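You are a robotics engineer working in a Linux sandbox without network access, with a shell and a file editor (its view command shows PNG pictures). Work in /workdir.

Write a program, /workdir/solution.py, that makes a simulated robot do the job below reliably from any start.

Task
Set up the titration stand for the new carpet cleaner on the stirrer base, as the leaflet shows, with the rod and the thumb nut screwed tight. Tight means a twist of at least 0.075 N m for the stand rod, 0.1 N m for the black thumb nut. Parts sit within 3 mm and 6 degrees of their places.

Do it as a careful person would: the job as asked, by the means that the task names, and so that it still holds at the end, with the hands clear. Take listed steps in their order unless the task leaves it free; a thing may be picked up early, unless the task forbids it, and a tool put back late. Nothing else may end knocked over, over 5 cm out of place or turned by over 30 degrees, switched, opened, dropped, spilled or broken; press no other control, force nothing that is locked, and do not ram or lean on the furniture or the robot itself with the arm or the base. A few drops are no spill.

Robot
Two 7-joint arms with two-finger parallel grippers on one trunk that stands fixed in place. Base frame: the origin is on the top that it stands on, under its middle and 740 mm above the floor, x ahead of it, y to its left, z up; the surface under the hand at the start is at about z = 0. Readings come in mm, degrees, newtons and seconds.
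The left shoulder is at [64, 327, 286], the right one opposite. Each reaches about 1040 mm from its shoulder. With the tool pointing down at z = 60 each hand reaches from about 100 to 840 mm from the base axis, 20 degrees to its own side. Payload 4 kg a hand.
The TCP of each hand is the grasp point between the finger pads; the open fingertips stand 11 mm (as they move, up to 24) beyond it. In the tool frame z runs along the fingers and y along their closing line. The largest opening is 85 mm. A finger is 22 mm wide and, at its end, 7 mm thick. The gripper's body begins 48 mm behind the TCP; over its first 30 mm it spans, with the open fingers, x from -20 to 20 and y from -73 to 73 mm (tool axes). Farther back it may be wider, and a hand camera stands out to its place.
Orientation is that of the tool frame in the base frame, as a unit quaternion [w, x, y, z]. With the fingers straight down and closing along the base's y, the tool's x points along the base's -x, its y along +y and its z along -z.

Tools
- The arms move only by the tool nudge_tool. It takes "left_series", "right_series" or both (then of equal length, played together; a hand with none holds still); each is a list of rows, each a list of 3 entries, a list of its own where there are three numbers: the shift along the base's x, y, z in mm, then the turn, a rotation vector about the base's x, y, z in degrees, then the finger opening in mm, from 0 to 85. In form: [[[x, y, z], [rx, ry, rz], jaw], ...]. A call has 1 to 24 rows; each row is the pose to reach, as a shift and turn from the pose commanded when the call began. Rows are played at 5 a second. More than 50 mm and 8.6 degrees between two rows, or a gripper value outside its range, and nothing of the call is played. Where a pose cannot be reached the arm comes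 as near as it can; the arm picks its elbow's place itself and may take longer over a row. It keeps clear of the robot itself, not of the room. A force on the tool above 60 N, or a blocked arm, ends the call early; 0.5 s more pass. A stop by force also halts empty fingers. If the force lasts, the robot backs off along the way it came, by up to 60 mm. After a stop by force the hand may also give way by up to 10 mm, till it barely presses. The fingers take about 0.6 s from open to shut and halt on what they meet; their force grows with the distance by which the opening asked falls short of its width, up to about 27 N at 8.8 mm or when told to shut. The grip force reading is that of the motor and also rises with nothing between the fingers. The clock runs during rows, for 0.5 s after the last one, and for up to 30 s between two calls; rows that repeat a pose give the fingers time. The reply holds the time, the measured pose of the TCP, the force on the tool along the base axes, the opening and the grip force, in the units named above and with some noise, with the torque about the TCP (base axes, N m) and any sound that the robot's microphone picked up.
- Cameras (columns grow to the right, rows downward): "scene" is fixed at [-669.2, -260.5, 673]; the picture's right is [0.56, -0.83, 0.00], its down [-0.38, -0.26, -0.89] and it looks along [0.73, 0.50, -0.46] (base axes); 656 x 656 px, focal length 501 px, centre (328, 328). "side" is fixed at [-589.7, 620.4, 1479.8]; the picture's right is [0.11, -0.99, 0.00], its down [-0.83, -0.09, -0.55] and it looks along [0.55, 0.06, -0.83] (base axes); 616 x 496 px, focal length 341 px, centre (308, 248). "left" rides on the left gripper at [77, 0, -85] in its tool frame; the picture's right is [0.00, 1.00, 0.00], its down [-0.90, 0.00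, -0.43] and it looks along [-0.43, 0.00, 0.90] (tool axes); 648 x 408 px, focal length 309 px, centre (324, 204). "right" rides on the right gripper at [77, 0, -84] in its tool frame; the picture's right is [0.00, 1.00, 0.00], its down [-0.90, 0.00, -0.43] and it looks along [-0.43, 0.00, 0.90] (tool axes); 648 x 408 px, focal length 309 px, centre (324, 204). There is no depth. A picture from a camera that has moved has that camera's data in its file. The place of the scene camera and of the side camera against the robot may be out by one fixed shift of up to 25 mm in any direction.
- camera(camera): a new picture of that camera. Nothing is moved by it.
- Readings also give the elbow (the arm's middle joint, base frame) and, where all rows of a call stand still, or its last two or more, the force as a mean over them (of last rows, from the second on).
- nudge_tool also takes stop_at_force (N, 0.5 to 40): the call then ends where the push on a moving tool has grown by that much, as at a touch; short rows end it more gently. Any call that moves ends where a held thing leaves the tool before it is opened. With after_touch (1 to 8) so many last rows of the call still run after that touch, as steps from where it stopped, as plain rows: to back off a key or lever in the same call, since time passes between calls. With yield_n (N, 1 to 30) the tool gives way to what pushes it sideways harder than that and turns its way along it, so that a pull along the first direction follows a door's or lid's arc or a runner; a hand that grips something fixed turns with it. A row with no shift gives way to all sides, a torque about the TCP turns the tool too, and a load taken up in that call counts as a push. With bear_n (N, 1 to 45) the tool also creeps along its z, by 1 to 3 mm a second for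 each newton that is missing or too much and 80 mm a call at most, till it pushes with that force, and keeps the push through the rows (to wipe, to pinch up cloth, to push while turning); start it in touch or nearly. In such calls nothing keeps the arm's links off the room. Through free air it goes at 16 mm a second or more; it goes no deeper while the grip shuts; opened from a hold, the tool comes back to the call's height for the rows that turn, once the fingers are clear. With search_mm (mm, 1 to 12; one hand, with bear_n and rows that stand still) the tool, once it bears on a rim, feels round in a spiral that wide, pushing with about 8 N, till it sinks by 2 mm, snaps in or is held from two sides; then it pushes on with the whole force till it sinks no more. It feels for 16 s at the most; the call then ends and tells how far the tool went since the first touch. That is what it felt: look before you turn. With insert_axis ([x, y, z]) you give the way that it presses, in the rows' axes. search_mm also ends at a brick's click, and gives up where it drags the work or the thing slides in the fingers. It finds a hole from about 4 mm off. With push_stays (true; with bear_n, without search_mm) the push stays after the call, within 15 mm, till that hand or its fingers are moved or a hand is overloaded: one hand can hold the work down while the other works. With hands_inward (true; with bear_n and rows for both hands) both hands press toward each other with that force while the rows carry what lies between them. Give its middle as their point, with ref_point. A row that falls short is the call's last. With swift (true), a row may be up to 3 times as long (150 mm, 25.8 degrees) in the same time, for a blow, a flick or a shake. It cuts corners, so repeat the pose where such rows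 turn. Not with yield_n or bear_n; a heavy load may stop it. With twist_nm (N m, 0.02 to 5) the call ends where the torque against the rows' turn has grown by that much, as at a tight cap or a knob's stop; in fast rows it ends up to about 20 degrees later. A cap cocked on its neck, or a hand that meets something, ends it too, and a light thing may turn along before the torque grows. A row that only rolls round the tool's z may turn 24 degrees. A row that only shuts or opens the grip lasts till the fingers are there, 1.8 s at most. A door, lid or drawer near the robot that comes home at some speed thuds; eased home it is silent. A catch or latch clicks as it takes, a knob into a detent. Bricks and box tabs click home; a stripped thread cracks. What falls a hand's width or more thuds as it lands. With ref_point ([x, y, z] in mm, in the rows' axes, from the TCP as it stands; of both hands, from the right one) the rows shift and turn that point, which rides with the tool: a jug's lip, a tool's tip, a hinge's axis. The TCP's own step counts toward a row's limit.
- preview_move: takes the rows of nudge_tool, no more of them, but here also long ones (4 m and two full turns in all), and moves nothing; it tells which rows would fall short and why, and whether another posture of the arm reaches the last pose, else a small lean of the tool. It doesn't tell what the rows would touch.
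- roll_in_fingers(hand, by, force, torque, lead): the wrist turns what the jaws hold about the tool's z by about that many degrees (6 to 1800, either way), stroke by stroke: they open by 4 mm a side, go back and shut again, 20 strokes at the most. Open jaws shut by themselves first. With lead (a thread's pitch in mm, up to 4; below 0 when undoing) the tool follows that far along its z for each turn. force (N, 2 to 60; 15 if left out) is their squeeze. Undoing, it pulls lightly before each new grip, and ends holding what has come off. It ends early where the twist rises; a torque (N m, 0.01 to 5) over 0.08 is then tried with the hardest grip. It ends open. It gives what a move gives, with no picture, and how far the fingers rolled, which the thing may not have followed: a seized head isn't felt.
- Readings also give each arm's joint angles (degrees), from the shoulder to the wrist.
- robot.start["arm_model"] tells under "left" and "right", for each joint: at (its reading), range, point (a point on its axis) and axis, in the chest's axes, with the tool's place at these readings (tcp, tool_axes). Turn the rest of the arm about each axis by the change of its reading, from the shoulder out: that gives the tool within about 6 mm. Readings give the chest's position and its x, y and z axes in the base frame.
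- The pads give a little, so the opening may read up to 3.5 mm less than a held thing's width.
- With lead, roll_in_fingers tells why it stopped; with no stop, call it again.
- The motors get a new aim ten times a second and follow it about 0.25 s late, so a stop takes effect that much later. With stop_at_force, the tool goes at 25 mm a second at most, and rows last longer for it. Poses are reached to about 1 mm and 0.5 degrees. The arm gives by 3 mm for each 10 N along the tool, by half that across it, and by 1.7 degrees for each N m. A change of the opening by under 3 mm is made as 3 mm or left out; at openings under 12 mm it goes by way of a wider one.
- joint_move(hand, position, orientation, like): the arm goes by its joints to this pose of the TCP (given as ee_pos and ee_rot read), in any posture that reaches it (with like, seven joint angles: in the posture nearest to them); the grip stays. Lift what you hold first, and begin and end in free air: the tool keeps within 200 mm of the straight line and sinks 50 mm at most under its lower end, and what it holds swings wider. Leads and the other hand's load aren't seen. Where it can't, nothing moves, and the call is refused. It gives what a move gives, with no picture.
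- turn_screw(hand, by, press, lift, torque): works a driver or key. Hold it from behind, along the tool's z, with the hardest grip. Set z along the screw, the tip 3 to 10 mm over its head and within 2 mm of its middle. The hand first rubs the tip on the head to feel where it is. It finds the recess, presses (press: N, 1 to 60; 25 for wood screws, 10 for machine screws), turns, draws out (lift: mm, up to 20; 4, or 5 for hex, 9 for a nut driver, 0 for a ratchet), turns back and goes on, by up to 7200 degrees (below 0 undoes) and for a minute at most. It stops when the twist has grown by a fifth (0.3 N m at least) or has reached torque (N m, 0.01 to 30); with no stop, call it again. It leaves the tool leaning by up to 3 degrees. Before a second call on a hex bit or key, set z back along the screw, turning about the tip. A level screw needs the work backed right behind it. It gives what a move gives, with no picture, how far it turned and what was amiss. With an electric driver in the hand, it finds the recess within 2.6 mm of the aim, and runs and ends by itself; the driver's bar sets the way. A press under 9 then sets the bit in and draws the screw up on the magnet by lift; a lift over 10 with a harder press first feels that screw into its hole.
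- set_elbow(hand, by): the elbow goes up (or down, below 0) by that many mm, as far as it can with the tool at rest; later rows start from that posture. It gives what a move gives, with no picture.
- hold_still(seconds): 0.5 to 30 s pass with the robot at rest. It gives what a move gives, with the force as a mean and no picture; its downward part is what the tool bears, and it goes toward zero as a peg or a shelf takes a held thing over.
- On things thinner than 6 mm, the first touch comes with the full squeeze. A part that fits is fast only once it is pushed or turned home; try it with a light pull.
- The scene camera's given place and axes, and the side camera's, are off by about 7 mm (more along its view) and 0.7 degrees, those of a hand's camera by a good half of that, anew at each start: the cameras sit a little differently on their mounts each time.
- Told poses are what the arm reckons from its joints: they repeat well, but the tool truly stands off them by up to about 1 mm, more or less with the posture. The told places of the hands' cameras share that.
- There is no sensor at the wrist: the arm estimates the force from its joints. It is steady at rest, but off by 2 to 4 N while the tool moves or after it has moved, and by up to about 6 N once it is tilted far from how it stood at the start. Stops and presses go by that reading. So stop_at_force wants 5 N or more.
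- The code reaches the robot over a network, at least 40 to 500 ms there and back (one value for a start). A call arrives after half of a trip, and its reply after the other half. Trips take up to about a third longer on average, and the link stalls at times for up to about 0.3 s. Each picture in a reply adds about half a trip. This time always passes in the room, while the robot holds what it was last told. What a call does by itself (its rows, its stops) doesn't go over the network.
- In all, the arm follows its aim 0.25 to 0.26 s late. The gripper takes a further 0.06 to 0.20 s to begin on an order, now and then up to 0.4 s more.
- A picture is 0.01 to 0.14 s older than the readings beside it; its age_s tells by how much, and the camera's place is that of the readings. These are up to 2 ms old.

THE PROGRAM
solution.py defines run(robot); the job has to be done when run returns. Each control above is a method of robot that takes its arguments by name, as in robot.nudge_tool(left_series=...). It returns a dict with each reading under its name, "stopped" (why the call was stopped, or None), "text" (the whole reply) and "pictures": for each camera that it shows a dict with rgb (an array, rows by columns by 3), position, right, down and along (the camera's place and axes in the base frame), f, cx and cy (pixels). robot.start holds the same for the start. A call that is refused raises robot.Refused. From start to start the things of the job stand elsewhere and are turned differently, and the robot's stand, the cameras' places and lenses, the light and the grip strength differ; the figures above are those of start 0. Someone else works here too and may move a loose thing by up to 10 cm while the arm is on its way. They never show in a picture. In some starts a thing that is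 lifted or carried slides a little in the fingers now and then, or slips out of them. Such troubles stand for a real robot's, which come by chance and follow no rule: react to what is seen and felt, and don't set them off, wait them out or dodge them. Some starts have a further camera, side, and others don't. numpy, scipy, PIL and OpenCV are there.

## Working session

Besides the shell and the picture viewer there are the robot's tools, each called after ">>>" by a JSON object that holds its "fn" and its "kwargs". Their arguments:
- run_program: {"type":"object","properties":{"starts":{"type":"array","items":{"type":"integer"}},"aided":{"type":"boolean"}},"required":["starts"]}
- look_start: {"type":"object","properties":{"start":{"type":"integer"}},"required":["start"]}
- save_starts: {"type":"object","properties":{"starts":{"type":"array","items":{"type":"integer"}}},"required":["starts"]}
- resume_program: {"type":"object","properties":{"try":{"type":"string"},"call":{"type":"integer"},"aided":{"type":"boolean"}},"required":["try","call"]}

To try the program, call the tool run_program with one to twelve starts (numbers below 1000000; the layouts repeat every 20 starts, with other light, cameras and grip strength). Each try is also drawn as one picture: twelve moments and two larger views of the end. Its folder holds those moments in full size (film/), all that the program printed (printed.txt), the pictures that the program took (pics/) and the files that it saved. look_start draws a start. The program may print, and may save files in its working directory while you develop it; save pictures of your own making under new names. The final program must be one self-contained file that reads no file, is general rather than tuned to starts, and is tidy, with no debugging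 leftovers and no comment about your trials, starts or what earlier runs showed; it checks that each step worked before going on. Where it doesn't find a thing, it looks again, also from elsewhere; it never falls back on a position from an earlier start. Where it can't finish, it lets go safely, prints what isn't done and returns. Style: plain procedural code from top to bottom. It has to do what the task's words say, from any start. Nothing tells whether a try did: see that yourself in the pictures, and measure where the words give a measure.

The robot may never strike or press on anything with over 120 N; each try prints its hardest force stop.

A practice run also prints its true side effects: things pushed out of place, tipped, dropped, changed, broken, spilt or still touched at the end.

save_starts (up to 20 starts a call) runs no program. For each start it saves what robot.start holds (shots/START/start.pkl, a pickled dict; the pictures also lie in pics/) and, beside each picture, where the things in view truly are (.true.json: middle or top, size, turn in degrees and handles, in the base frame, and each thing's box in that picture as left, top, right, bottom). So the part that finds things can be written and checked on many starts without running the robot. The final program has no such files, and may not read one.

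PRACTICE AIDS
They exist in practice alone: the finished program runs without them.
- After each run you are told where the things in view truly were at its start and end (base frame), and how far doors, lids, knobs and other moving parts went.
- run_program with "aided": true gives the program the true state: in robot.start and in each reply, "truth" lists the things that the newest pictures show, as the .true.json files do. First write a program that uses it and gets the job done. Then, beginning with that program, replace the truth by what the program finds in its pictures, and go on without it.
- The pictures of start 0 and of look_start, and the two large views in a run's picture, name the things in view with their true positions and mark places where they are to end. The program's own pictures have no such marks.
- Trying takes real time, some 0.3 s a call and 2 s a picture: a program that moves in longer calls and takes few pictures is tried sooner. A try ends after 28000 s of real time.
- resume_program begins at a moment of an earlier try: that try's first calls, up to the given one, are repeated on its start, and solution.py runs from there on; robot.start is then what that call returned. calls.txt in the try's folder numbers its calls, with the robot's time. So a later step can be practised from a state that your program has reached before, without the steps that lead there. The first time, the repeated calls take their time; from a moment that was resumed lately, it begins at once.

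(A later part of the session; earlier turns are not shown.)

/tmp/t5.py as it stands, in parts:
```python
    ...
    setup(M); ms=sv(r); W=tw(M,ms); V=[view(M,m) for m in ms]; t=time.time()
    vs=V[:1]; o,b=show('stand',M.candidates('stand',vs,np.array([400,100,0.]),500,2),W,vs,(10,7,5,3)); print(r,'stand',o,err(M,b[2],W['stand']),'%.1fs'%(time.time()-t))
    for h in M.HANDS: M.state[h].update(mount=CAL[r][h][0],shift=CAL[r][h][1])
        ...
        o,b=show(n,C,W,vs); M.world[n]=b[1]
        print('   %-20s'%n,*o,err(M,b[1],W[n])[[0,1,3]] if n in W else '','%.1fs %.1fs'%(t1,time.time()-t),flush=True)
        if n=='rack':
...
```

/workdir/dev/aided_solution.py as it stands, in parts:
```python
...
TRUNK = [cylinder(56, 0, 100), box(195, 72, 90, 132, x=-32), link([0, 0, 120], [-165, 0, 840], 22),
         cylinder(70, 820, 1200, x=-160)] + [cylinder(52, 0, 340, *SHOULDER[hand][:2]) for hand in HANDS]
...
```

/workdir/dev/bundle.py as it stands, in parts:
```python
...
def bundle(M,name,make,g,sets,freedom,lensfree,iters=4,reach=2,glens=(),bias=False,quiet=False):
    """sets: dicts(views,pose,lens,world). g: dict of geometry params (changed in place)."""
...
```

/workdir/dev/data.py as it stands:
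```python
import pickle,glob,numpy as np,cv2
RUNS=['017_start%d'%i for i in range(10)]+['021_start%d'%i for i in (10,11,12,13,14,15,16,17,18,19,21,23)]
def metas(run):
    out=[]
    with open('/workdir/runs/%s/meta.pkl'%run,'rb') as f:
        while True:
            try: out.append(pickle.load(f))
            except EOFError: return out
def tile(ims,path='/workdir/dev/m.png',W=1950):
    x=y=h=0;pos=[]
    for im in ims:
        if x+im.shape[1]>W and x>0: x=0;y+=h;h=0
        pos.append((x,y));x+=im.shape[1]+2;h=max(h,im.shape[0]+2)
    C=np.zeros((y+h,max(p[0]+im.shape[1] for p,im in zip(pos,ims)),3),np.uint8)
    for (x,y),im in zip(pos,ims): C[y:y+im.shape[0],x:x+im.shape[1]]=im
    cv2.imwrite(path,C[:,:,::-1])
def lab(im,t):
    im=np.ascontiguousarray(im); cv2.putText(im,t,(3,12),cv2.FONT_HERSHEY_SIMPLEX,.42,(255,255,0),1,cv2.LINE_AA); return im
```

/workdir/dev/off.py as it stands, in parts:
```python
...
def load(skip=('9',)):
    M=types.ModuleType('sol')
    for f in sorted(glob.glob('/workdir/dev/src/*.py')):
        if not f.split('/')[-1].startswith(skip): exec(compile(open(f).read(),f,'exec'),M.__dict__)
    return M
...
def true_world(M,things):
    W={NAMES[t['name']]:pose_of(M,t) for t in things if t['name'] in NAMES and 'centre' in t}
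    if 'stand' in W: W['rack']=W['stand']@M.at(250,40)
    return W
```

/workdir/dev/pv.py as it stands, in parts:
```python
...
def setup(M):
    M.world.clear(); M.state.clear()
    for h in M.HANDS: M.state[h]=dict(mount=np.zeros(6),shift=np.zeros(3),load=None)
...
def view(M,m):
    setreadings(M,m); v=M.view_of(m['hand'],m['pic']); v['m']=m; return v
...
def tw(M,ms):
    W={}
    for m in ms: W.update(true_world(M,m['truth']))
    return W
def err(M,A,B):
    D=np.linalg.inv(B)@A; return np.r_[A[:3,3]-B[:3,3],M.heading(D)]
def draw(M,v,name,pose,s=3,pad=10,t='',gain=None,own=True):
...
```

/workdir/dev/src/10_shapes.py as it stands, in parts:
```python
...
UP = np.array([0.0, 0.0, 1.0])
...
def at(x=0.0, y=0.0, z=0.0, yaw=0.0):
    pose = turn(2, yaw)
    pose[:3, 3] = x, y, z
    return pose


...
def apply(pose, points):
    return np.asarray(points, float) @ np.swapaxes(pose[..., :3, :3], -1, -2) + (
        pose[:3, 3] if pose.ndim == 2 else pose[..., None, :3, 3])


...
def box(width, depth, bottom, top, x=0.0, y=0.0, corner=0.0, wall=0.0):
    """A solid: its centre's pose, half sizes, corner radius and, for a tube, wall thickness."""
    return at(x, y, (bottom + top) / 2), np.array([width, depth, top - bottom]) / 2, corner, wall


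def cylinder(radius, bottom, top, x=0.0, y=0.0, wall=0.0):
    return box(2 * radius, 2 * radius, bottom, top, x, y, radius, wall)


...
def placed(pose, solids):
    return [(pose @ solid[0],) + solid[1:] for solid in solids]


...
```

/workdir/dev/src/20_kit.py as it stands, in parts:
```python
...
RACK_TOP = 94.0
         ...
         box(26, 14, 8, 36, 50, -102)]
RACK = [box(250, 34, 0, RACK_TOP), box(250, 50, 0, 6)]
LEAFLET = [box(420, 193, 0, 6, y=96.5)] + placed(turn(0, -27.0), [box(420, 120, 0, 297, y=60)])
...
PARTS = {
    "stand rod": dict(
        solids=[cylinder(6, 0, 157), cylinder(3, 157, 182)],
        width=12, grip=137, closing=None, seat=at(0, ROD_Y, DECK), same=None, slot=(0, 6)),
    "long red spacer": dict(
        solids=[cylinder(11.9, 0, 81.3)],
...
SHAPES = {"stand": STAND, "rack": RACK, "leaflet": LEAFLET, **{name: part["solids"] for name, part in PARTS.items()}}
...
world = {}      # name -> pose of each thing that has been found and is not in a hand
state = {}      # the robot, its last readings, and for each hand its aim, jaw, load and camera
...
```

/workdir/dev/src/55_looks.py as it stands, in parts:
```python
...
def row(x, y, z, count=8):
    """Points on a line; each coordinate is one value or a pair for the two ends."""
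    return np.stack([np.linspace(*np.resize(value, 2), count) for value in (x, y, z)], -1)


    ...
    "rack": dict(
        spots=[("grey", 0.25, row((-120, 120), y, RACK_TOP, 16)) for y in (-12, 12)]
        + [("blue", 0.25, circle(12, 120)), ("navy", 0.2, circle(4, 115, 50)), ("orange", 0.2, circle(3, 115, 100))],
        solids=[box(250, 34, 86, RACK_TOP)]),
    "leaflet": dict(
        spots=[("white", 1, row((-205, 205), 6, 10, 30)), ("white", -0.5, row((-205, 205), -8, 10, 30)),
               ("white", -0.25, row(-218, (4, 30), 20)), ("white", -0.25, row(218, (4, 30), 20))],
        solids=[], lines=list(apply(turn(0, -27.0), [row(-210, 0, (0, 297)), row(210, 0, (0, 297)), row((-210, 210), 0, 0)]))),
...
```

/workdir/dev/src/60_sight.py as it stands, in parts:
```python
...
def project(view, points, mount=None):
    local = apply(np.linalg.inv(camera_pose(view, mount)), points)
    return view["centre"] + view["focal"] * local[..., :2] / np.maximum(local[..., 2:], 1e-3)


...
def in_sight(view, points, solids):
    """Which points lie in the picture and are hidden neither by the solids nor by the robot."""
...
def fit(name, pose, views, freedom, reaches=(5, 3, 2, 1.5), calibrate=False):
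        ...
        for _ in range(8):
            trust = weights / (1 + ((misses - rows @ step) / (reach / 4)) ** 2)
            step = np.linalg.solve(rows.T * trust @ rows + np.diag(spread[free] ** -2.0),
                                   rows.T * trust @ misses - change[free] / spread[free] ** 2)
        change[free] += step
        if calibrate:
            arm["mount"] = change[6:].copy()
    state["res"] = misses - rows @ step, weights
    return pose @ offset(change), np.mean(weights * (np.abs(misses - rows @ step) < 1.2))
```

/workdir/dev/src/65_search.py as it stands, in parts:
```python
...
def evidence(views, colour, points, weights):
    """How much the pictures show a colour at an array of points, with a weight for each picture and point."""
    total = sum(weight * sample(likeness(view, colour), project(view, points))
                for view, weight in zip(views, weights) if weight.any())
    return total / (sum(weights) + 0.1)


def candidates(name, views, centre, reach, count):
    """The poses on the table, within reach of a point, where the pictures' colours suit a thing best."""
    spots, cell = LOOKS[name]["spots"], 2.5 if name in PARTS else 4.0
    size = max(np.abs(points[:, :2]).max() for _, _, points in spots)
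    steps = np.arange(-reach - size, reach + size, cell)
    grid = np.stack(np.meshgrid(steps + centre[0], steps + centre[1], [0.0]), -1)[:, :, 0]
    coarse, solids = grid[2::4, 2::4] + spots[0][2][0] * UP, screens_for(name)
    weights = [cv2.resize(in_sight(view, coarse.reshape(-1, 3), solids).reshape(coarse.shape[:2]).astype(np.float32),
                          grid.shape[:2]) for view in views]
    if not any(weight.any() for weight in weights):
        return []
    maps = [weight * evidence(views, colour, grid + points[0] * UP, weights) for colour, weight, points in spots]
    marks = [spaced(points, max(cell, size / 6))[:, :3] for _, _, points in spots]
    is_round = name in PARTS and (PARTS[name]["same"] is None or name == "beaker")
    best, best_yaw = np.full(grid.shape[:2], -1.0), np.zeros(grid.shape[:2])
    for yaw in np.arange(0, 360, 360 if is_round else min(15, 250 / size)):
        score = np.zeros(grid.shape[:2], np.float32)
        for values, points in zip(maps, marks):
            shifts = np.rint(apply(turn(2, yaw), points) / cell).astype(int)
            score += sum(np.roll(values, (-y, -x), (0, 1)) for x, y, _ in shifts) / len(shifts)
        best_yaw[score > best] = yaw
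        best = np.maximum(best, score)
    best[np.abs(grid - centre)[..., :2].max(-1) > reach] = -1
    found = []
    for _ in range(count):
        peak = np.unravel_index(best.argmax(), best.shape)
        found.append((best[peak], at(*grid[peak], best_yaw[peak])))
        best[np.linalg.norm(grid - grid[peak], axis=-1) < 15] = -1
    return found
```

View /workdir/dev/m.png

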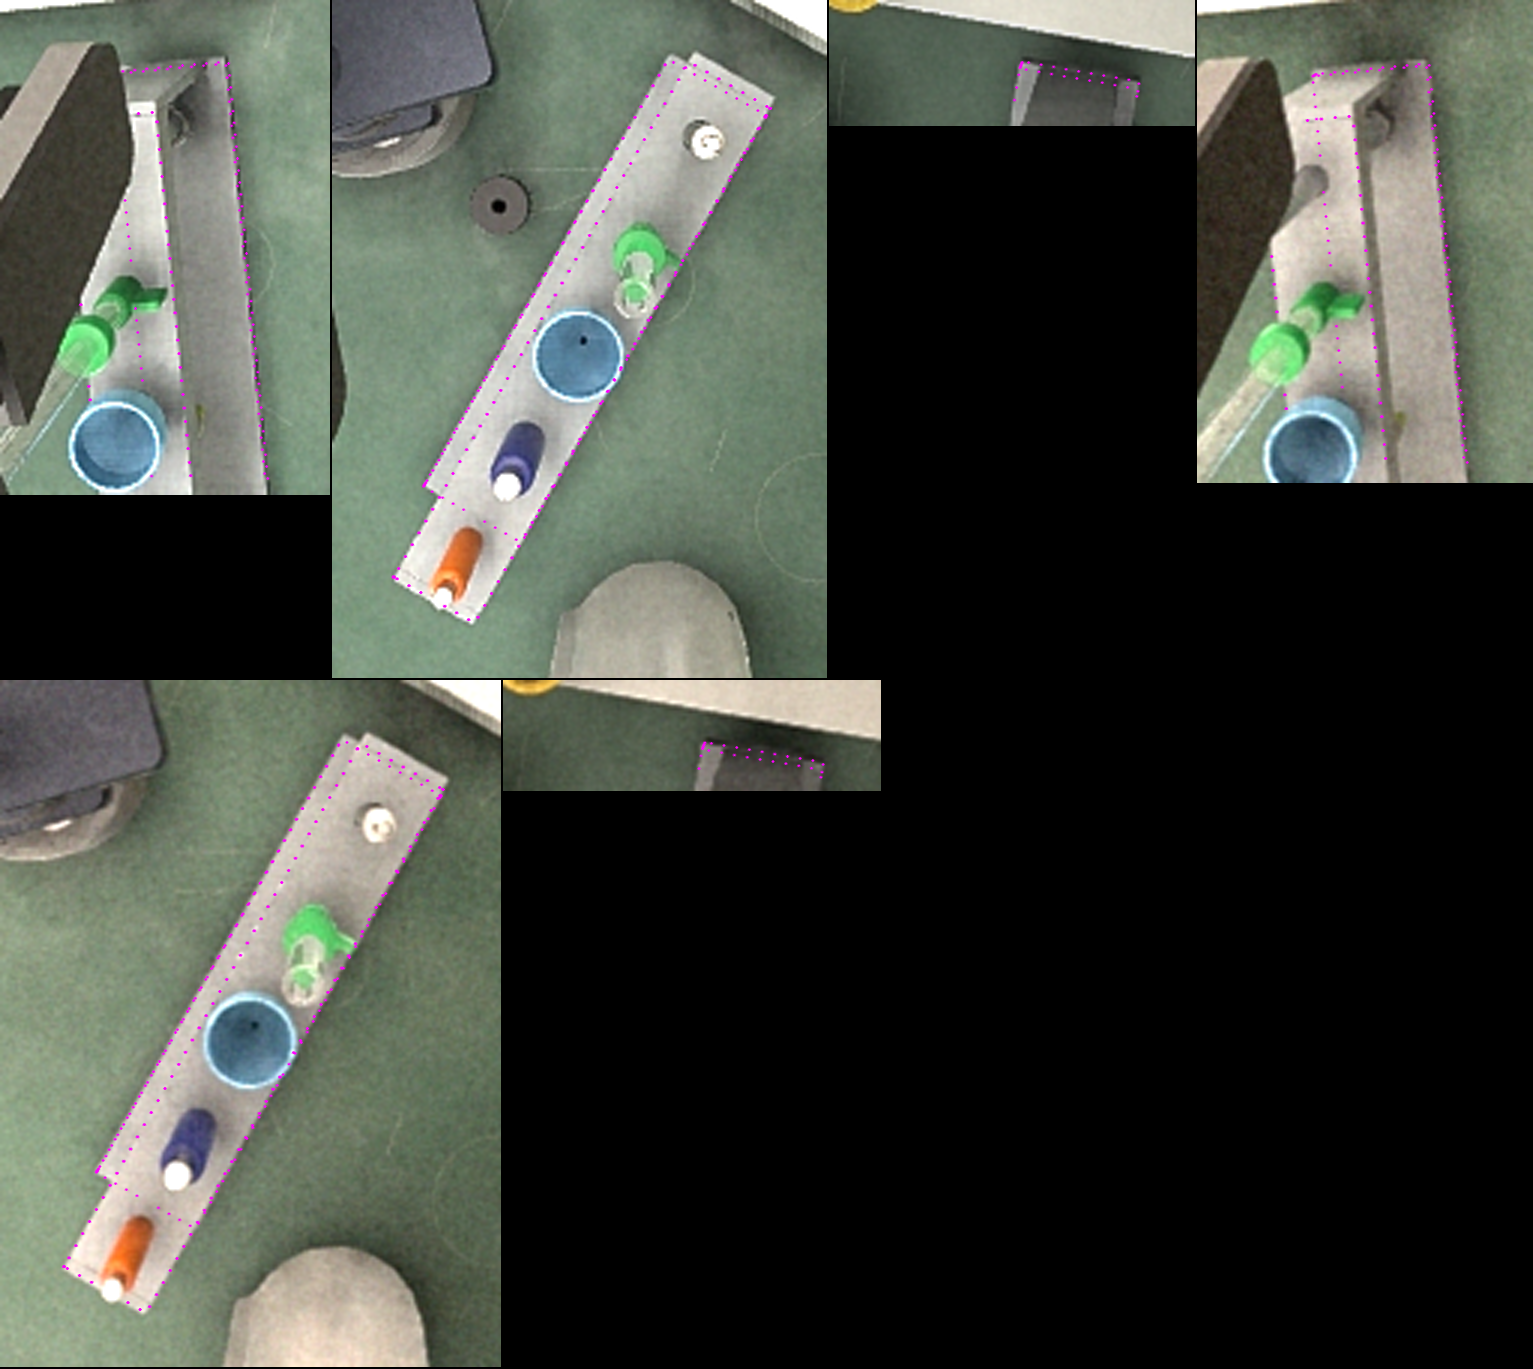

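```bash
cd /workdir && python3 - <<'E'
p='/workdir/dev/src/20_kit.py'
s=open(p).read()
s=s.replace('RACK = [box(250, 34, 0, RACK_TOP), box(250, 50, 0, 6)]','RACK = [box(260, 40, 0, RACK_TOP), box(260, 60, 0, 6)]')
open(p,'w').write(s)
p='/workdir/dev/src/55_looks.py'
s=open(p).read()
s=s.replace('solids=[box(250, 34, 86, RACK_TOP)])','solids=[box(260, 40, 86, RACK_TOP), RACK[1]])').replace('for y in (-12, 12)]','for y in (-15, 15)]')
open(p,'w').write(s)
p='/workdir/dev/src/65_search.py'
s=open(p).read()
s=s.replace('''    maps = [weight * evidence(views, colour, grid + points[0] * UP, weights) for colour, weight, points in spots]
''','''    unseen = 0.1 / (sum(weights) + 0.1)
    maps = [weight * (evidence(views, colour, grid + points[0] * UP, weights) + unseen * (weight < 0))
            for colour, weight, points in spots]
''')
open(p,'w').write(s)
p='/workdir/dev/src/60_sight.py'
s=open(p).read()
s=s.replace('np.mean(weights * (np.abs(misses - rows @ step) < 1.2))','np.sum(weights * (np.abs(misses - rows @ step) < 1.2)) / (len(weights) + 8)')
open(p,'w').write(s)
s=open('/tmp/t5.py').read()
s=s.replace("        print('   %-20s'%n,*o,err(M,b[1],W[n])[[0,1,3]] if n in W else '','%.1fs %.1fs'%(t1,time.time()-t),flush=True)","        print('%-20s'%n,r,*o,err(M,b[1],W[n])[[0,1,3]] if n in W else '',flush=True)").replace("print(r,'stand',o,","print('stand',r,*o,")
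open('/tmp/t5.py','w').write(s)
E
export OMP_NUM_THREADS=1 OPENBLAS_NUM_THREADS=1; python3 /tmp/t5.py 0 2 > /tmp/o1 2>&1 & python3 /tmp/t5.py 1 2 >/tmp/o2 2>&1; wait; cat > /tmp/sum.py <<'E'
import re,collections,numpy as np
D=collections.defaultdict(list)
for l in open('/tmp/o1').readlines()+open('/tmp/o2').readlines():
    m=re.match(r'(.*?)\s+(0\d\d_start\d+) (.*)',l)
    if not m: print(l); continue
    c=[tuple(map(float,x)) for x in re.findall(r'(-?[\d.]+)/([\d.]+)/(-?\d+)',m[3])]
    D[m[1]].append((m[2],c,m[3]))
for n,L in D.items():
    good=[max([(a*b,a,b) for a,b,e in c if e<=6] or [(0,0,0)]) for _,c,_ in L]; bad=[max([(a*b,a,b) for a,b,e in c if e>6] or [(0,0,0)]) for _,c,_ in L]
    print('%-20s'%n,'true min %.2f (col %.2f edge %.2f)'%tuple(np.min(good,0)),'false max %.2f (%.2f %.2f)'%max(bad))
    for (r,c,t),g,b in zip(L,good,bad):
        if g[0]<1.3*b[0] or g[0]<.35: print('      ',r,t)
E
python3 /tmp/sum.py
```

```text
stand                true min 0.00 (col 0.00 edge 0.00) false max 0.67 (0.76 0.88)
       017_start2 0.55/0.79/7 0.34/0.63/5 [ 0.57 -5.93  0.    0.8 ] 0.4s
       017_start6 0.53/0.82/8 0.34/0.81/8 [ -0.53 -10.34   0.    -1.3 ] 0.4s
       021_start16 0.49/0.62/9 0.35/0.58/8 [ 4.47 11.66  0.    1.65] 0.4s
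       021_start21 0.79/0.70/7 0.44/0.42/14 [0.57 8.07 0.   0.8 ] 0.3s
       017_start1 0.67/0.59/8 0.43/0.56/12 [4.57 8.07 0.   0.8 ] 0.4s
       017_start7 0.47/0.71/6 0.33/0.75/6 [-4.53 -2.34  0.   -1.3 ] 0.4s
       021_start17 0.48/0.84/8 0.29/0.34/26 [-3.53  3.66  0.    1.65] 0.4s
       021_start23 0.76/0.88/9 0.46/0.48/5 [ 0.57 12.07  0.    0.8 ] 0.4s
rack                 true min 0.47 (col 0.60 edge 0.74) false max 0.41 (0.60 0.69)
leaflet              true min 0.38 (col 0.52 edge 0.61) false max 0.41 (0.70 0.59)
       021_start14 0.64/0.54/59 0.58/0.66/1 0.54/0.53/78 [ 1.12 -0.22 -0.19]
       021_start19 0.69/0.61/2 0.69/0.48/55 0.65/0.50/37 [ 1.45 -1.12  0.08]
electrode head       true min 0.59 (col 0.62 edge 0.87) false max 0.33 (0.63 0.53)
burette arm          true min 0.56 (col 0.66 edge 0.84) false max 0.28 (0.45 0.63)
long red spacer      true min 0.46 (col 0.50 edge 0.87) false max 0.13 (0.32 0.40)
yellow vial          true min 0.63 (col 0.71 edge 0.81) false max 0.18 (0.31 0.59)
green vial           true min 0.48 (col 0.56 edge 0.68) false max 0.18 (0.30 0.59)
short black spacer   true min 0.48 (col 0.54 edge 0.82) false max 0.27 (0.49 0.56)
thumb nut            true min 0.48 (col 0.58 edge 0.72) false max 0.18 (0.48 0.38)
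stir bar             true min 0.61 (col 0.63 edge 0.89) false max 0.53 (0.59 0.90)
beaker               true min 0.58 (col 0.80 edge 0.68) false max 0.04 (0.17 0.26)
```

```bash
cd /workdir && python3 - <<'E'
p='/workdir/dev/src/55_looks.py'
s=open(p).read()
s=s.replace('''        spots=[("white", 1, row((-205, 205), 6, 10, 30)), ("white", -0.5, row((-205, 205), -8, 10, 30)),
               ("white", -0.25, row(-218, (4, 30), 20)), ("white", -0.25, row(218, (4, 30), 20))],''','''        spots=[("white", 0.5, row((-205, 205), 11, 10)), ("white", -0.4, row((-205, 205), -4, 10))]
        + [("white", weight, row(x, (25, 45), 50)) for x, weight in ((-218, -0.2), (-202, 0.25), (202, 0.25), (218, -0.2))],''')
open(p,'w').write(s)
E
grep -H "SEAT stir bar" runs/021*/log.txt runs/01[89]*/log.txt runs/020*/log.txt | cut -c1-150; grep -H "plan stir bar" runs/021*/log.txt | cut -c1-110
cat > /tmp/t7.py <<'E'
import sys; sys.path.insert(0,'/workdir/dev')
from pv import *
import collections
M=load(); CAL=pickle.load(open('/tmp/cal.pkl','rb')); D=collections.defaultdict(list)
def vec(T): return np.r_[T[:3,3],Rot.from_matrix(T[:3,:3]).as_rotvec(degrees=True)]
for r in ['021_start%d'%i for i in (10,11,14,15,16,17,18,19)]:
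    setup(M); ms=metas(r); W0=tw(M,ms[:20])
    for h in M.HANDS: M.state[h].update(mount=CAL[r][h][0],shift=CAL[r][h][1])
    for m in ms:
        if ':' not in m['tag']: continue
        k,n=m['tag'].split(':'); v=view(M,m); h=m['hand']; M.world.clear(); M.world.update(m['world']); T=true_world(M,m['truth']); tool=M.at(*M.state[h]['shift'])@m['tool']
        if k in('hover','low') and n in T:
            p,s=M.fit(n,T[n]@M.at(1.5,-1.5,0,2),[v],M.FLAT); D[n,k].append(np.r_[err(M,p,T[n])[:3],0,0,0,s]); low=p
        if k=='gripped': held=np.linalg.inv(tool)@low; z=held[2,3]; ax=M.apply(held,[0,0,M.PARTS[n]['grip']]); held=M.at(y=-ax[1])@held
        if k in('gripped','lifted','over'):
            p,s=M.fit(n,tool@held,[v],(1,1,2,1.5,1.5,1.5),(6,4,3,2,1.5))
            a=np.linalg.inv(tool)@p; d=M.apply(a,[0,0,M.PARTS[n]['grip']])-M.apply(held,[0,0,M.PARTS[n]['grip']])
            D[n,k].append(np.r_[d,vec(a@np.linalg.inv(held))[3:],s])
            if k=='over':
                v['screens']+=M.placed(tool@held,M.SHAPES[n])
                p,s=M.fit('stand',W0['stand'],[v],(2,2,.3,0,0,1)); D[n,'stand'].append(np.r_[M.apply(p,[0,70,0])-M.apply(W0['stand'],[0,70,0]),0,0,err(M,p,W0['stand'])[3],s])
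        if k=='seat' and n in T:
            p,s=M.fit(n,T[n],[v],(3,3,1,0,0,4)); D[n,k].append(np.r_[err(M,p,T[n])[:3],0,0,0,s])
np.set_printoptions(precision=1)
for (n,k),a in D.items():
    a=np.array(a); print('%-14s%-8s'%(n[:14],k),np.median(a[:,:6],0),a[:,:6].std(0),'s %.2f %.2f'%(a[:,6].min(),np.median(a[:,6])))
E
python3 /tmp/t7.py | grep -v hover
```

```text
runs/021_start10/log.txt: 511.2 SEAT stir bar [7.  0.5 0. ] yaw 175 [([295.0, -102.0, 53.0], 85.0, 0, [49.0, 57.0])]
runs/021_start11/log.txt: 470.1 SEAT stir bar [-1.41 -9.13  0.  ] yaw 158 [([348.0, 227.0, 53.0], 23.0, 90, [49.0, 57.0])]
runs/021_start13/log.txt: 462.8 SEAT stir bar [0.  8.5 0. ] yaw 1 [([303.0, -95.0, 53.0], -89.0, 90, [49.0, 57.0])]
runs/021_start14/log.txt: 489.8 SEAT stir bar [ 0.   -0.64  0.  ] yaw 7 [([353.0, 220.0, 53.0], -128.0, 0, [49.0, 57.0])]
runs/021_start16/log.txt: 493.8 SEAT stir bar [ 0.   -0.64  0.  ] yaw -180 [([212.0, 78.0, 53.0], 45.0, 0, [49.0, 57.0])]
runs/021_start17/log.txt: 462.9 SEAT stir bar [-1.41 -0.64  0.  ] yaw -177 [([213.0, 79.0, 53.0], 48.0, 0, [49.0, 57.0])]
runs/021_start18/log.txt: 461.0 SEAT stir bar [-6.36  0.06  0.  ] yaw -180 [([217.0, 82.0, 53.0], 45.0, 0, [49.0, 57.0])]
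runs/021_start19/log.txt: 472.2 SEAT stir bar [-0.71  0.06  0.  ] yaw 0 [([354.0, 220.0, 53.0], -135.0, 0, [49.0, 57.0])]
runs/021_start10/log.txt: 466.8 plan stir bar right tilt 12.0 cost 9.5 [25.  2.] [0. 0.] 111.0 49.0
runs/021_start11/log.txt: 436.9 plan stir bar right tilt 0.0 cost 8.5 [49.  2.] [0. 0.] 111.0 49.0
runs/021_start13/log.txt: 439.1 plan stir bar left tilt 0.0 cost 8.2 [15.  2.] [0. 0.] 111.0 49.0
runs/021_start14/log.txt: 462.1 plan stir bar left tilt 0.0 cost 7.8 [30.  2.] [0. 0.] 111.0 49.0
runs/021_start15/log.txt: 432.4 plan stir bar right tilt 12.0 cost 11.5 [10.  2.] [0. 0.] 111.0 49.0
runs/021_start16/log.txt: 464.4 plan stir bar left tilt 0.0 cost 8.2 [30.  2.] [0. 0.] 111.0 49.0
runs/021_start17/log.txt: 433.7 plan stir bar right tilt 12.0 cost 9.9 [15.  2.] [0. 0.] 111.0 49.0
runs/021_start18/log.txt: 428.9 plan stir bar right tilt 12.0 cost 10.2 [16.  2.] [15.  0.] 111.0 49.0
runs/021_start19/log.txt: 445.1 plan stir bar left tilt 0.0 cost 8.4 [48.  2.] [0. 0.] 111.0 49.0
stand rod     low      [-0.1  0.1  0.   0.   0.   0. ] [0.8 0.4 0.  0.  0.  0. ] s 0.41 0.81
stand rod     gripped  [-1.4 -0.3  1.2  0.   0.5  0. ] [0.7 0.7 0.7 0.2 0.2 0. ] s 0.67 0.70
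stand rod     lifted   [-1.7 -0.3  1.6  0.1  0.5 -0. ] [0.8 0.8 0.5 0.2 0.3 0.1] s 0.79 0.88
stand rod     over     [-1.9  0.2  1.6  0.1  0.4  0. ] [1.1 0.5 0.8 0.2 0.2 0. ] s 0.68 0.81
stand rod     stand    [-0.   0.  -0.   0.   0.   0.1] [0.3 0.1 0.1 0.  0.  0.1] s 0.79 0.83
stand rod     seat     [-0.5  0.1 -0.9  0.   0.   0. ] [0.3 0.4 0.2 0.  0.  0. ] s 0.82 0.90
long red spacelow      [-0.3 -0.3  0.   0.   0.   0. ] [0.7 0.8 0.  0.  0.  0. ] s 0.77 0.82
long red spacegripped  [ 0.1 -0.2  0.3 -0.  -0.1  0. ] [0.4 0.5 0.4 0.2 0.  0.1] s 0.77 0.83
long red spacelifted   [ 0.1  0.1  0.4 -0.  -0.1 -0. ] [0.5 0.5 0.4 0.2 0.2 0.1] s 0.70 0.81
long red spaceover     [-0.3 -0.3 -0.  -0.1 -0.2 -0.1] [0.4 0.5 0.5 0.1 0.1 0.1] s 0.80 0.82
long red spacestand    [ 0.2 -0.1  0.1  0.   0.   0.1] [0.2 0.3 0.  0.  0.  0.1] s 0.79 0.88
long red spaceseat     [ 0.1 -0.2 -0.1  0.   0.   0. ] [0.4 0.6 0.1 0.  0.  0. ] s 0.70 0.81
beaker        low      [-0.1  0.2  0.   0.   0.   0. ] [0.5 0.4 0.  0.  0.  0. ] s 0.86 0.93
beaker        gripped  [-0.1 -0.1 -0.1 -0.1 -0.1 -0. ] [0.3 0.8 0.3 0.1 0.1 0.2] s 0.79 0.82
beaker        lifted   [ 0.2  0.1  0.1 -0.1 -0.   0.1] [0.4 0.7 0.3 0.1 0.1 0.3] s 0.66 0.81
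beaker        over     [-0.2  0.3  0.1 -0.  -0.4  0.2] [1.1 0.5 0.7 0.4 0.6 0.6] s 0.39 0.53
beaker        stand    [ 0.2  0.  -0.   0.   0.   0. ] [0.2 0.1 0.2 0.  0.  0.1] s 0.84 0.87
beaker        seat     [-0.   0.  -0.3  0.   0.   0. ] [0.6 0.5 0.4 0.  0.  0. ] s 0.56 0.62
stir bar      low      [-0.3 -0.3  0.   0.   0.   0. ] [0.4 0.8 0.  0.  0.  0. ] s 0.00 0.69
stir bar      gripped  [ 0.   0.2 -0.4  0.1 -0.3  0.1] [0.1 0.5 0.3 0.1 0.2 0.2] s 0.35 0.40
stir bar      lifted   [ 0.1 -0.2 -0.  -0.  -0.2  0.1] [0.3 0.6 0.7 0.1 0.1 0.3] s 0.21 0.45
stir bar      over     [-0.   0.3 -0.   0.1  0.   0.1] [0.3 0.7 0.7 0.2 0.2 0.2] s 0.29 0.47
stir bar      stand    [ 0.1 -0.1  0.1  0.   0.  -0. ] [0.1 0.1 0.2 0.  0.  0. ] s 0.77 0.86
stir bar      seat     [-0.2  0.2  0.   0.   0.   0. ] [0.4 0.6 0.1 0.  0.  0. ] s 0.35 0.41
electrode headlow      [ 0.1 -0.   0.   0.   0.   0. ] [0.4 0.8 0.  0.  0.  0. ] s 0.30 0.96
electrode headgripped  [ 0.   0.4 -0.1  0.  -0.1  0. ] [1.2 0.5 0.2 0.1 0.1 0.1] s 0.88 0.95
electrode headlifted   [-0.1  0.3 -0.1  0.  -0.2 -0. ] [1.3 0.9 0.4 0.1 0.1 0.1] s 0.86 0.93
electrode headover     [-0.3  0.  -0.1  0.1 -0.1  0.1] [1.1 0.6 0.4 0.1 0.1 0.1] s 0.68 0.96
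electrode headstand    [ 0.3 -0.2 -0.   0.   0.  -0. ] [0.2 0.2 0.  0.  0.  0.1] s 0.71 0.88
electrode headseat     [-0.2  0.2 -0.4  0.   0.   0. ] [0.5 0.5 0.5 0.  0.  0. ] s 0.81 0.84
temperature prlow      [ 0.2 -0.3  0.   0.   0.   0. ] [0.3 0.6 0.  0.  0.  0. ] s 0.79 0.85
temperature prgripped  [-0.2 -0.1  0.5 -0.  -0.1  0. ] [0.5 0.6 0.6 0.2 0.3 0. ] s 0.58 0.64
temperature prlifted   [ 0.2 -0.   0.2  0.1 -0.5  0. ] [0.7 0.6 0.6 0.1 0.5 0. ] s 0.77 0.81
temperature prover     [ 0.4  0.3  0.  -0.  -0.4 -0. ] [0.3 0.6 0.3 0.1 0.3 0. ] s 0.76 0.78
temperature prstand    [-0.  -0.1  0.1  0.   0.   0. ] [0.2 0.1 0.1 0.  0.  0. ] s 0.81 0.87
temperature prseat     [-0.   0.1 -0.3  0.   0.   0. ] [0.5 0.2 0.1 0.  0.  0. ] s 0.79 0.83
pH electrode  low      [0.3 0.1 0.  0.  0.  0. ] [0.6 0.3 0.  0.  0.  0. ] s 0.81 0.82
pH electrode  gripped  [-0.4 -0.3  0.2 -0.  -0.1  0. ] [0.6 0.6 0.6 0.3 0.4 0. ] s 0.60 0.65
pH electrode  lifted   [ 0.4 -0.5 -0.3 -0.  -0.6  0. ] [0.2 0.6 0.4 0.1 0.2 0. ] s 0.56 0.62
pH electrode  over     [-0.8  0.4  0.6  0.2  0.4 -0. ] [0.8 0.8 0.7 0.4 0.4 0. ] s 0.49 0.60
pH electrode  stand    [ 0.1 -0.1  0.1  0.   0.  -0. ] [0.2 0.3 0.  0.  0.  0.1] s 0.83 0.89
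pH electrode  seat     [ 0.1  0.2 -0.2  0.   0.   0. ] [0.7 0.3 0.1 0.  0.  0. ] s 0.67 0.74
short black splow      [-0.2 -0.1  0.   0.   0.   0. ] [0.6 0.5 0.  0.  0.  0. ] s 0.81 0.85
short black spgripped  [-0.3  0.6  0.4 -0.2 -0.6 -0. ] [0.3 0.8 0.2 0.3 0.5 0.1] s 0.66 0.77
short black splifted   [-0.1  0.6  0.7 -0.1 -0.6  0. ] [0.4 0.8 0.3 0.1 0.6 0. ] s 0.71 0.82
short black spover     [-0.7  0.3  1.  -0.1 -0.2 -0. ] [1.  0.5 1.  0.2 0.7 0. ] s 0.65 0.69
short black spstand    [-0.2  0.   0.   0.   0.   0. ] [0.4 0.1 0.1 0.  0.  0.1] s 0.80 0.85
short black spseat     [ 0.2  0.2 -0.4  0.   0.   0. ] [0.6 0.4 0.4 0.  0.  0. ] s 0.73 0.81
burette       low      [0.3 0.  0.  0.  0.  0. ] [0.6 0.4 0.  0.  0.  0. ] s 0.77 0.83
burette       gripped  [ 0.1  0.1 -0.2 -0.1 -0.1  0.1] [0.6 0.5 0.7 0.2 0.3 0.4] s 0.71 0.84
burette       lifted   [-0.2  0.3  0.6  0.2  0.   0.1] [0.8 0.7 0.8 0.2 0.3 0.4] s 0.67 0.77
burette       over     [-0.   0.2  0.4  0.1 -0.1  0.2] [0.6 0.8 0.4 0.5 0.3 0.4] s 0.60 0.70
burette       stand    [ 0.1 -0.1  0.2  0.   0.   0. ] [0.2 0.3 0.1 0.  0.  0.1] s 0.80 0.86
burette       seat     [ 0.3 -0.3  0.4  0.   0.   0. ] [0.4 0.4 0.3 0.  0.  0. ] s 0.77 0.80
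burette arm   low      [-0.  -0.2  0.   0.   0.   0. ] [0.2 0.5 0.  0.  0.  0. ] s 0.87 0.96
burette arm   gripped  [ 0.   0.2  0.   0.1 -0.2  0. ] [0.2 0.8 0.2 0.2 0.2 0.3] s 0.90 0.95
burette arm   lifted   [ 0.   0.  -0.  -0.  -0.1 -0. ] [0.2 0.8 0.2 0.2 0.2 0.3] s 0.87 0.92
burette arm   over     [ 0.  -0.3  0.2 -0.   0.  -0.1] [0.8 0.5 0.8 0.1 0.1 0.4] s 0.88 0.91
burette arm   stand    [-0.1  0.1  0.   0.   0.   0. ] [0.2 0.1 0.1 0.  0.  0.1] s 0.73 0.82
burette arm   seat     [ 0.1 -0.   0.1  0.   0.   0. ] [0.4 0.7 0.2 0.  0.  0. ] s 0.73 0.85
thumb nut     low      [-0.1  0.1  0.   0.   0.   0. ] [0.5 0.5 0.  0.  0.  0. ] s 0.68 0.73
thumb nut     gripped  [-0.1  0.3  0.3 -0.2  0.4 -0. ] [0.3 0.5 0.5 0.5 0.6 0. ] s 0.58 0.62
thumb nut     lifted   [-0.6  0.4  0.6  0.3  1.1  0. ] [0.4 0.4 0.4 0.3 0.6 0. ] s 0.50 0.56
thumb nut     over     [-0.5 -0.1  0.8 -0.2  1.1  0. ] [0.3 0.5 0.8 0.2 0.5 0. ] s 0.52 0.58
thumb nut     stand    [-0.2  0.1  0.1  0.   0.   0. ] [0.3 0.2 0.1 0.  0.  0.1] s 0.80 0.88
thumb nut     seat     [0.3 0.1 0.2 0.  0.  0. ] [0.4 0.3 0.3 0.  0.  0. ] s 0.61 0.71
funnel        low      [ 0.1 -0.1  0.   0.   0.   0. ] [0.3 0.4 0.  0.  0.  0. ] s 0.42 0.88
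funnel        gripped  [ 0.2 -0.3 -0.4 -0.1 -0.  -0. ] [0.2 0.6 0.2 0.4 0.2 0. ] s 0.62 0.83
funnel        lifted   [ 0.  -0.3 -0.2 -0.1 -0.   0. ] [0.3 0.6 0.4 0.4 0.2 0. ] s 0.63 0.80
funnel        over     [-0.2 -0.3 -0.3 -0.2  0.  -0. ] [0.6 0.5 0.4 0.2 0.3 0. ] s 0.66 0.79
funnel        stand    [ 0.1 -0.1  0.2  0.   0.   0. ] [0.3 0.2 0.  0.  0.  0. ] s 0.79 0.87
funnel        seat     [0.  0.2 0.1 0.  0.  0. ] [0.5 0.3 0.2 0.  0.  0. ] s 0.88 0.91
yellow vial   low      [ 0.1 -0.5  0.   0.   0.   0. ] [0.6 0.9 0.  0.  0.  0. ] s 0.75 0.84
yellow vial   gripped  [-0.2  0.3  0.3 -0.2 -0.1  0. ] [0.4 0.9 0.7 0.2 0.2 0.1] s 0.75 0.79
yellow vial   lifted   [-0.3  0.1  0.9 -0.4 -0.4  0. ] [0.3 0.9 0.8 0.4 0.4 0.1] s 0.63 0.71
yellow vial   over     [-1.1  0.2  0.2 -0.2  0.1  0.1] [0.7 0.7 0.3 0.3 0.5 0.1] s 0.65 0.80
yellow vial   stand    [0.  0.1 0.1 0.  0.  0.1] [0.2 0.3 0.1 0.  0.  0.1] s 0.78 0.83
yellow vial   seat     [ 0.4  0.2 -0.7  0.   0.   0. ] [0.4 0.5 0.1 0.  0.  0. ] s 0.76 0.86
green vial    low      [-0.1 -0.1  0.   0.   0.   0. ] [0.6 0.5 0.  0.  0.  0. ] s 0.82 0.84
green vial    gripped  [-0.7  0.2  0.8  0.   0.3 -0.1] [0.5 0.6 0.8 0.1 0.4 0.1] s 0.75 0.81
green vial    lifted   [-0.8  0.3  0.9  0.1 -0.1 -0.1] [0.3 0.6 0.7 0.5 0.4 0.1] s 0.61 0.69
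green vial    over     [-0.6  0.3  0.6 -0.  -0.3  0. ] [0.4 0.8 0.7 0.2 0.6 0.1] s 0.63 0.66
green vial    stand    [ 0.1  0.1  0.2  0.   0.  -0.1] [0.2 0.2 0.1 0.  0.  0.1] s 0.82 0.86
green vial    seat     [ 0.7 -0.5 -0.2  0.   0.   0. ] [0.7 0.4 0.2 0.  0.  0. ] s 0.73 0.84grep: runs/01[89]*/log.txt: No such file or directory
grep: runs/020*/log.txt: No such file or directory
```

```bash
cd /workdir && cat > /tmp/t8.py <<'E'
import sys; sys.path.insert(0,'/workdir/dev')
from pv import *
M=load(); CAL=pickle.load(open('/tmp/cal.pkl','rb')); setup(M); ims=[]
M.LOOKS['trunk']=dict(solids=M.TRUNK[:2]); M.SHAPES['trunk']=M.TRUNK[:2]; T=list(M.TRUNK); M.TRUNK[:]=T[2:]
for r in ('021_start18','017_start5','017_start2'):
    ms=metas(r)
    for h in M.HANDS: M.state[h].update(mount=CAL[r][h][0],shift=CAL[r][h][1])
    k=0
    for m in ms:
        v=view(M,m); px=M.project(v,np.array([[0,0,50.],[40,0,130]]))
        if M.in_sight(v,np.array([[0,0,140.],[60,0,140]]),[]).all() and k<5: ims.append(draw(M,v,'trunk',np.eye(4),s=2,gain=200,pad=25)); k+=1
tile(ims)
E
python3 /tmp/t8.py
```

```text
(no output)
```

View /workdir/dev/m.png

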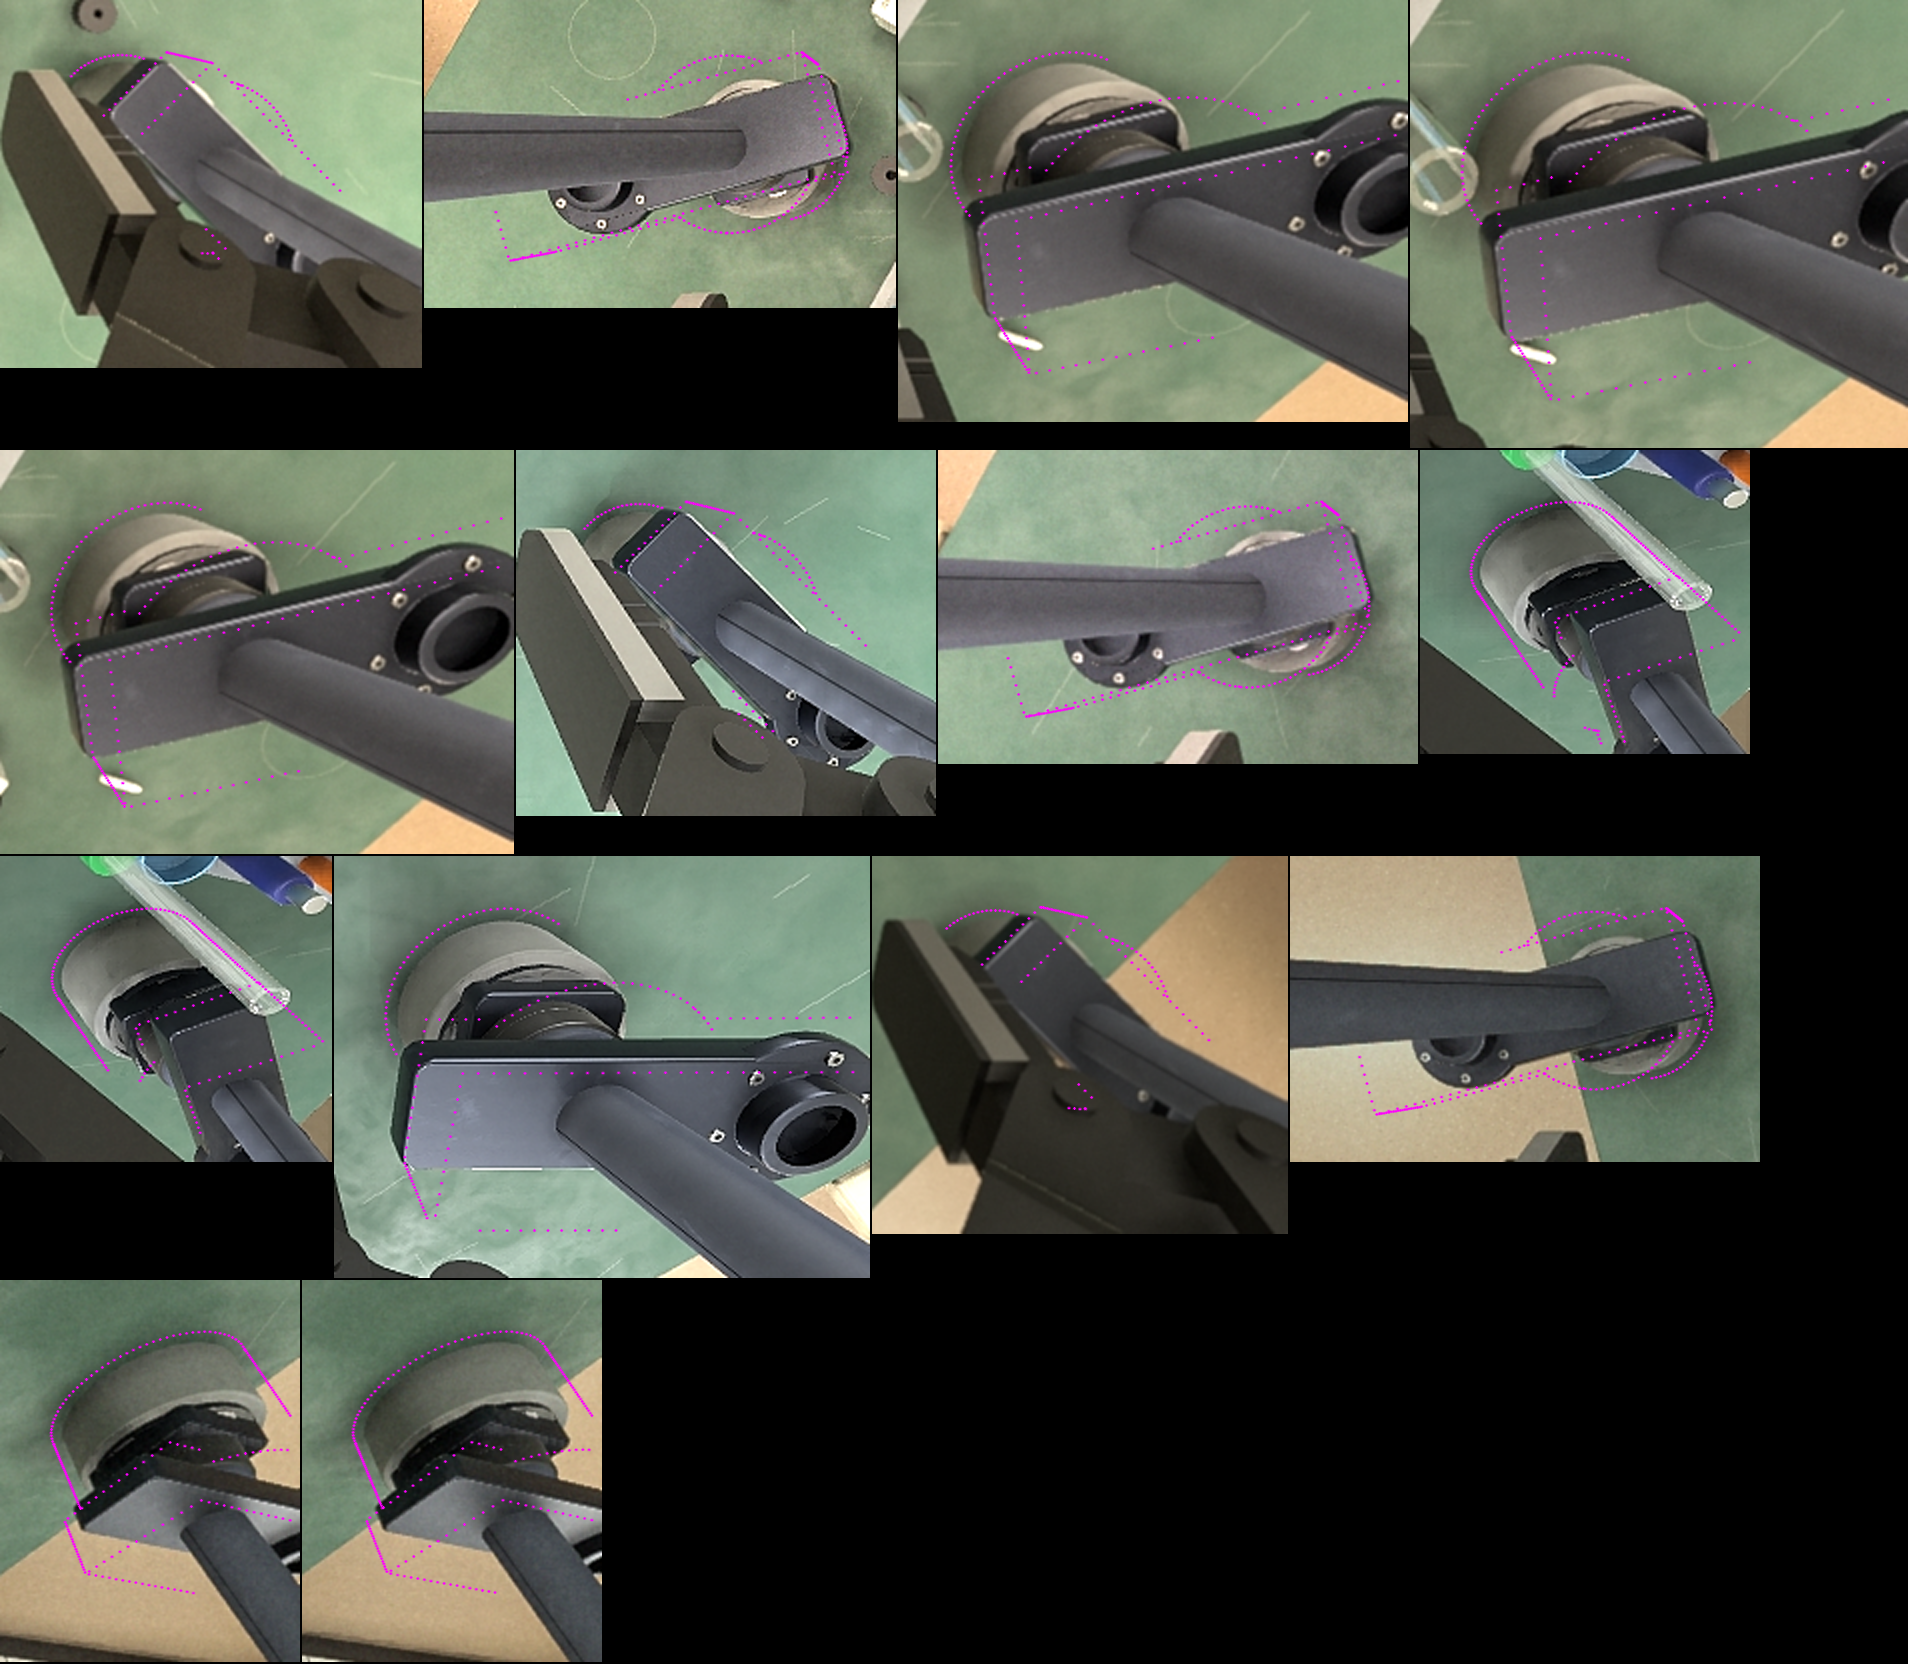

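```bash
cd /workdir && cat > /tmp/t8.py <<'E'
import sys; sys.path.insert(0,'/workdir/dev')
from bundle import *
M=load(); CAL=pickle.load(open('/tmp/cal.pkl','rb')); setup(M); ims=[]
T=list(M.TRUNK); M.TRUNK[:]=T[2:]; M.SHAPES['trunk']=[]; sets=[]
for r in ('021_start18','017_start5','021_start14'):
    ms=metas(r)
    for h in M.HANDS:
        M.state[h].update(mount=CAL[r][h][0],shift=CAL[r][h][1]); vs=[]
        for m in ms:
            if m['hand']!=h: continue
            v=view(M,m)
            if M.in_sight(v,np.array([[0,0,140.],[60,0,140]]),[]).all() and len(vs)<5: vs.append(v)
        if vs: sets.append(dict(views=vs,pose=np.eye(4),lens=CAL[r][h][0],shift=CAL[r][h][1]))
def make(g): return dict(solids=[M.cylinder(g['r'],0,g['h']),M.box(g['x']+100,g['w'],g['b'],g['t'],x=(g['x']-100)/2),M.box(g['s'],g['s2'],g['sb'],g['st'])])
g=dict(r=51,h=38,x=58,w=52,b=92,t=108,s=70,s2=70,sb=45,st=55)
for R in (10,6,4,2): bundle(M,'trunk',make,g,sets,(.3,.3,0,0,0,.1),np.zeros(6),iters=4,reach=R,quiet=True)
for S in sets[:4]:
    h=S['views'][0]['hand']; M.state[h].update(mount=S['lens'],shift=S['shift'])
    ims+=[draw(M,v,'trunk',S['pose'],s=2,gain=200,pad=20) for v in S['views'][:3]]
tile(ims)
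E
python3 /tmp/t8.py
```

```text
trunk med 1.957 {'r': 49.74, 'h': 41.15, 'x': 59.4, 'w': 53.36, 'b': 90.39, 't': 104.85, 's': 74.21, 's2': 68.64, 'sb': 45.51, 'st': 53.39} bias 0.00 []
trunk med 1.075 {'r': 49.66, 'h': 43.57, 'x': 60.14, 'w': 53.4, 'b': 89.94, 't': 104.84, 's': 75.02, 's2': 68.49, 'sb': 45.44, 'st': 52.84} bias 0.00 []
trunk med 0.703 {'r': 49.74, 'h': 44.13, 'x': 61.32, 'w': 53.31, 'b': 89.79, 't': 104.86, 's': 75.36, 's2': 68.5, 'sb': 45.28, 'st': 52.84} bias 0.00 []
trunk med 0.482 {'r': 49.81, 'h': 44.37, 'x': 61.89, 'w': 53.26, 'b': 89.74, 't': 104.93, 's': 75.29, 's2': 68.43, 'sb': 45.03, 'st': 53.5} bias 0.00 []
```

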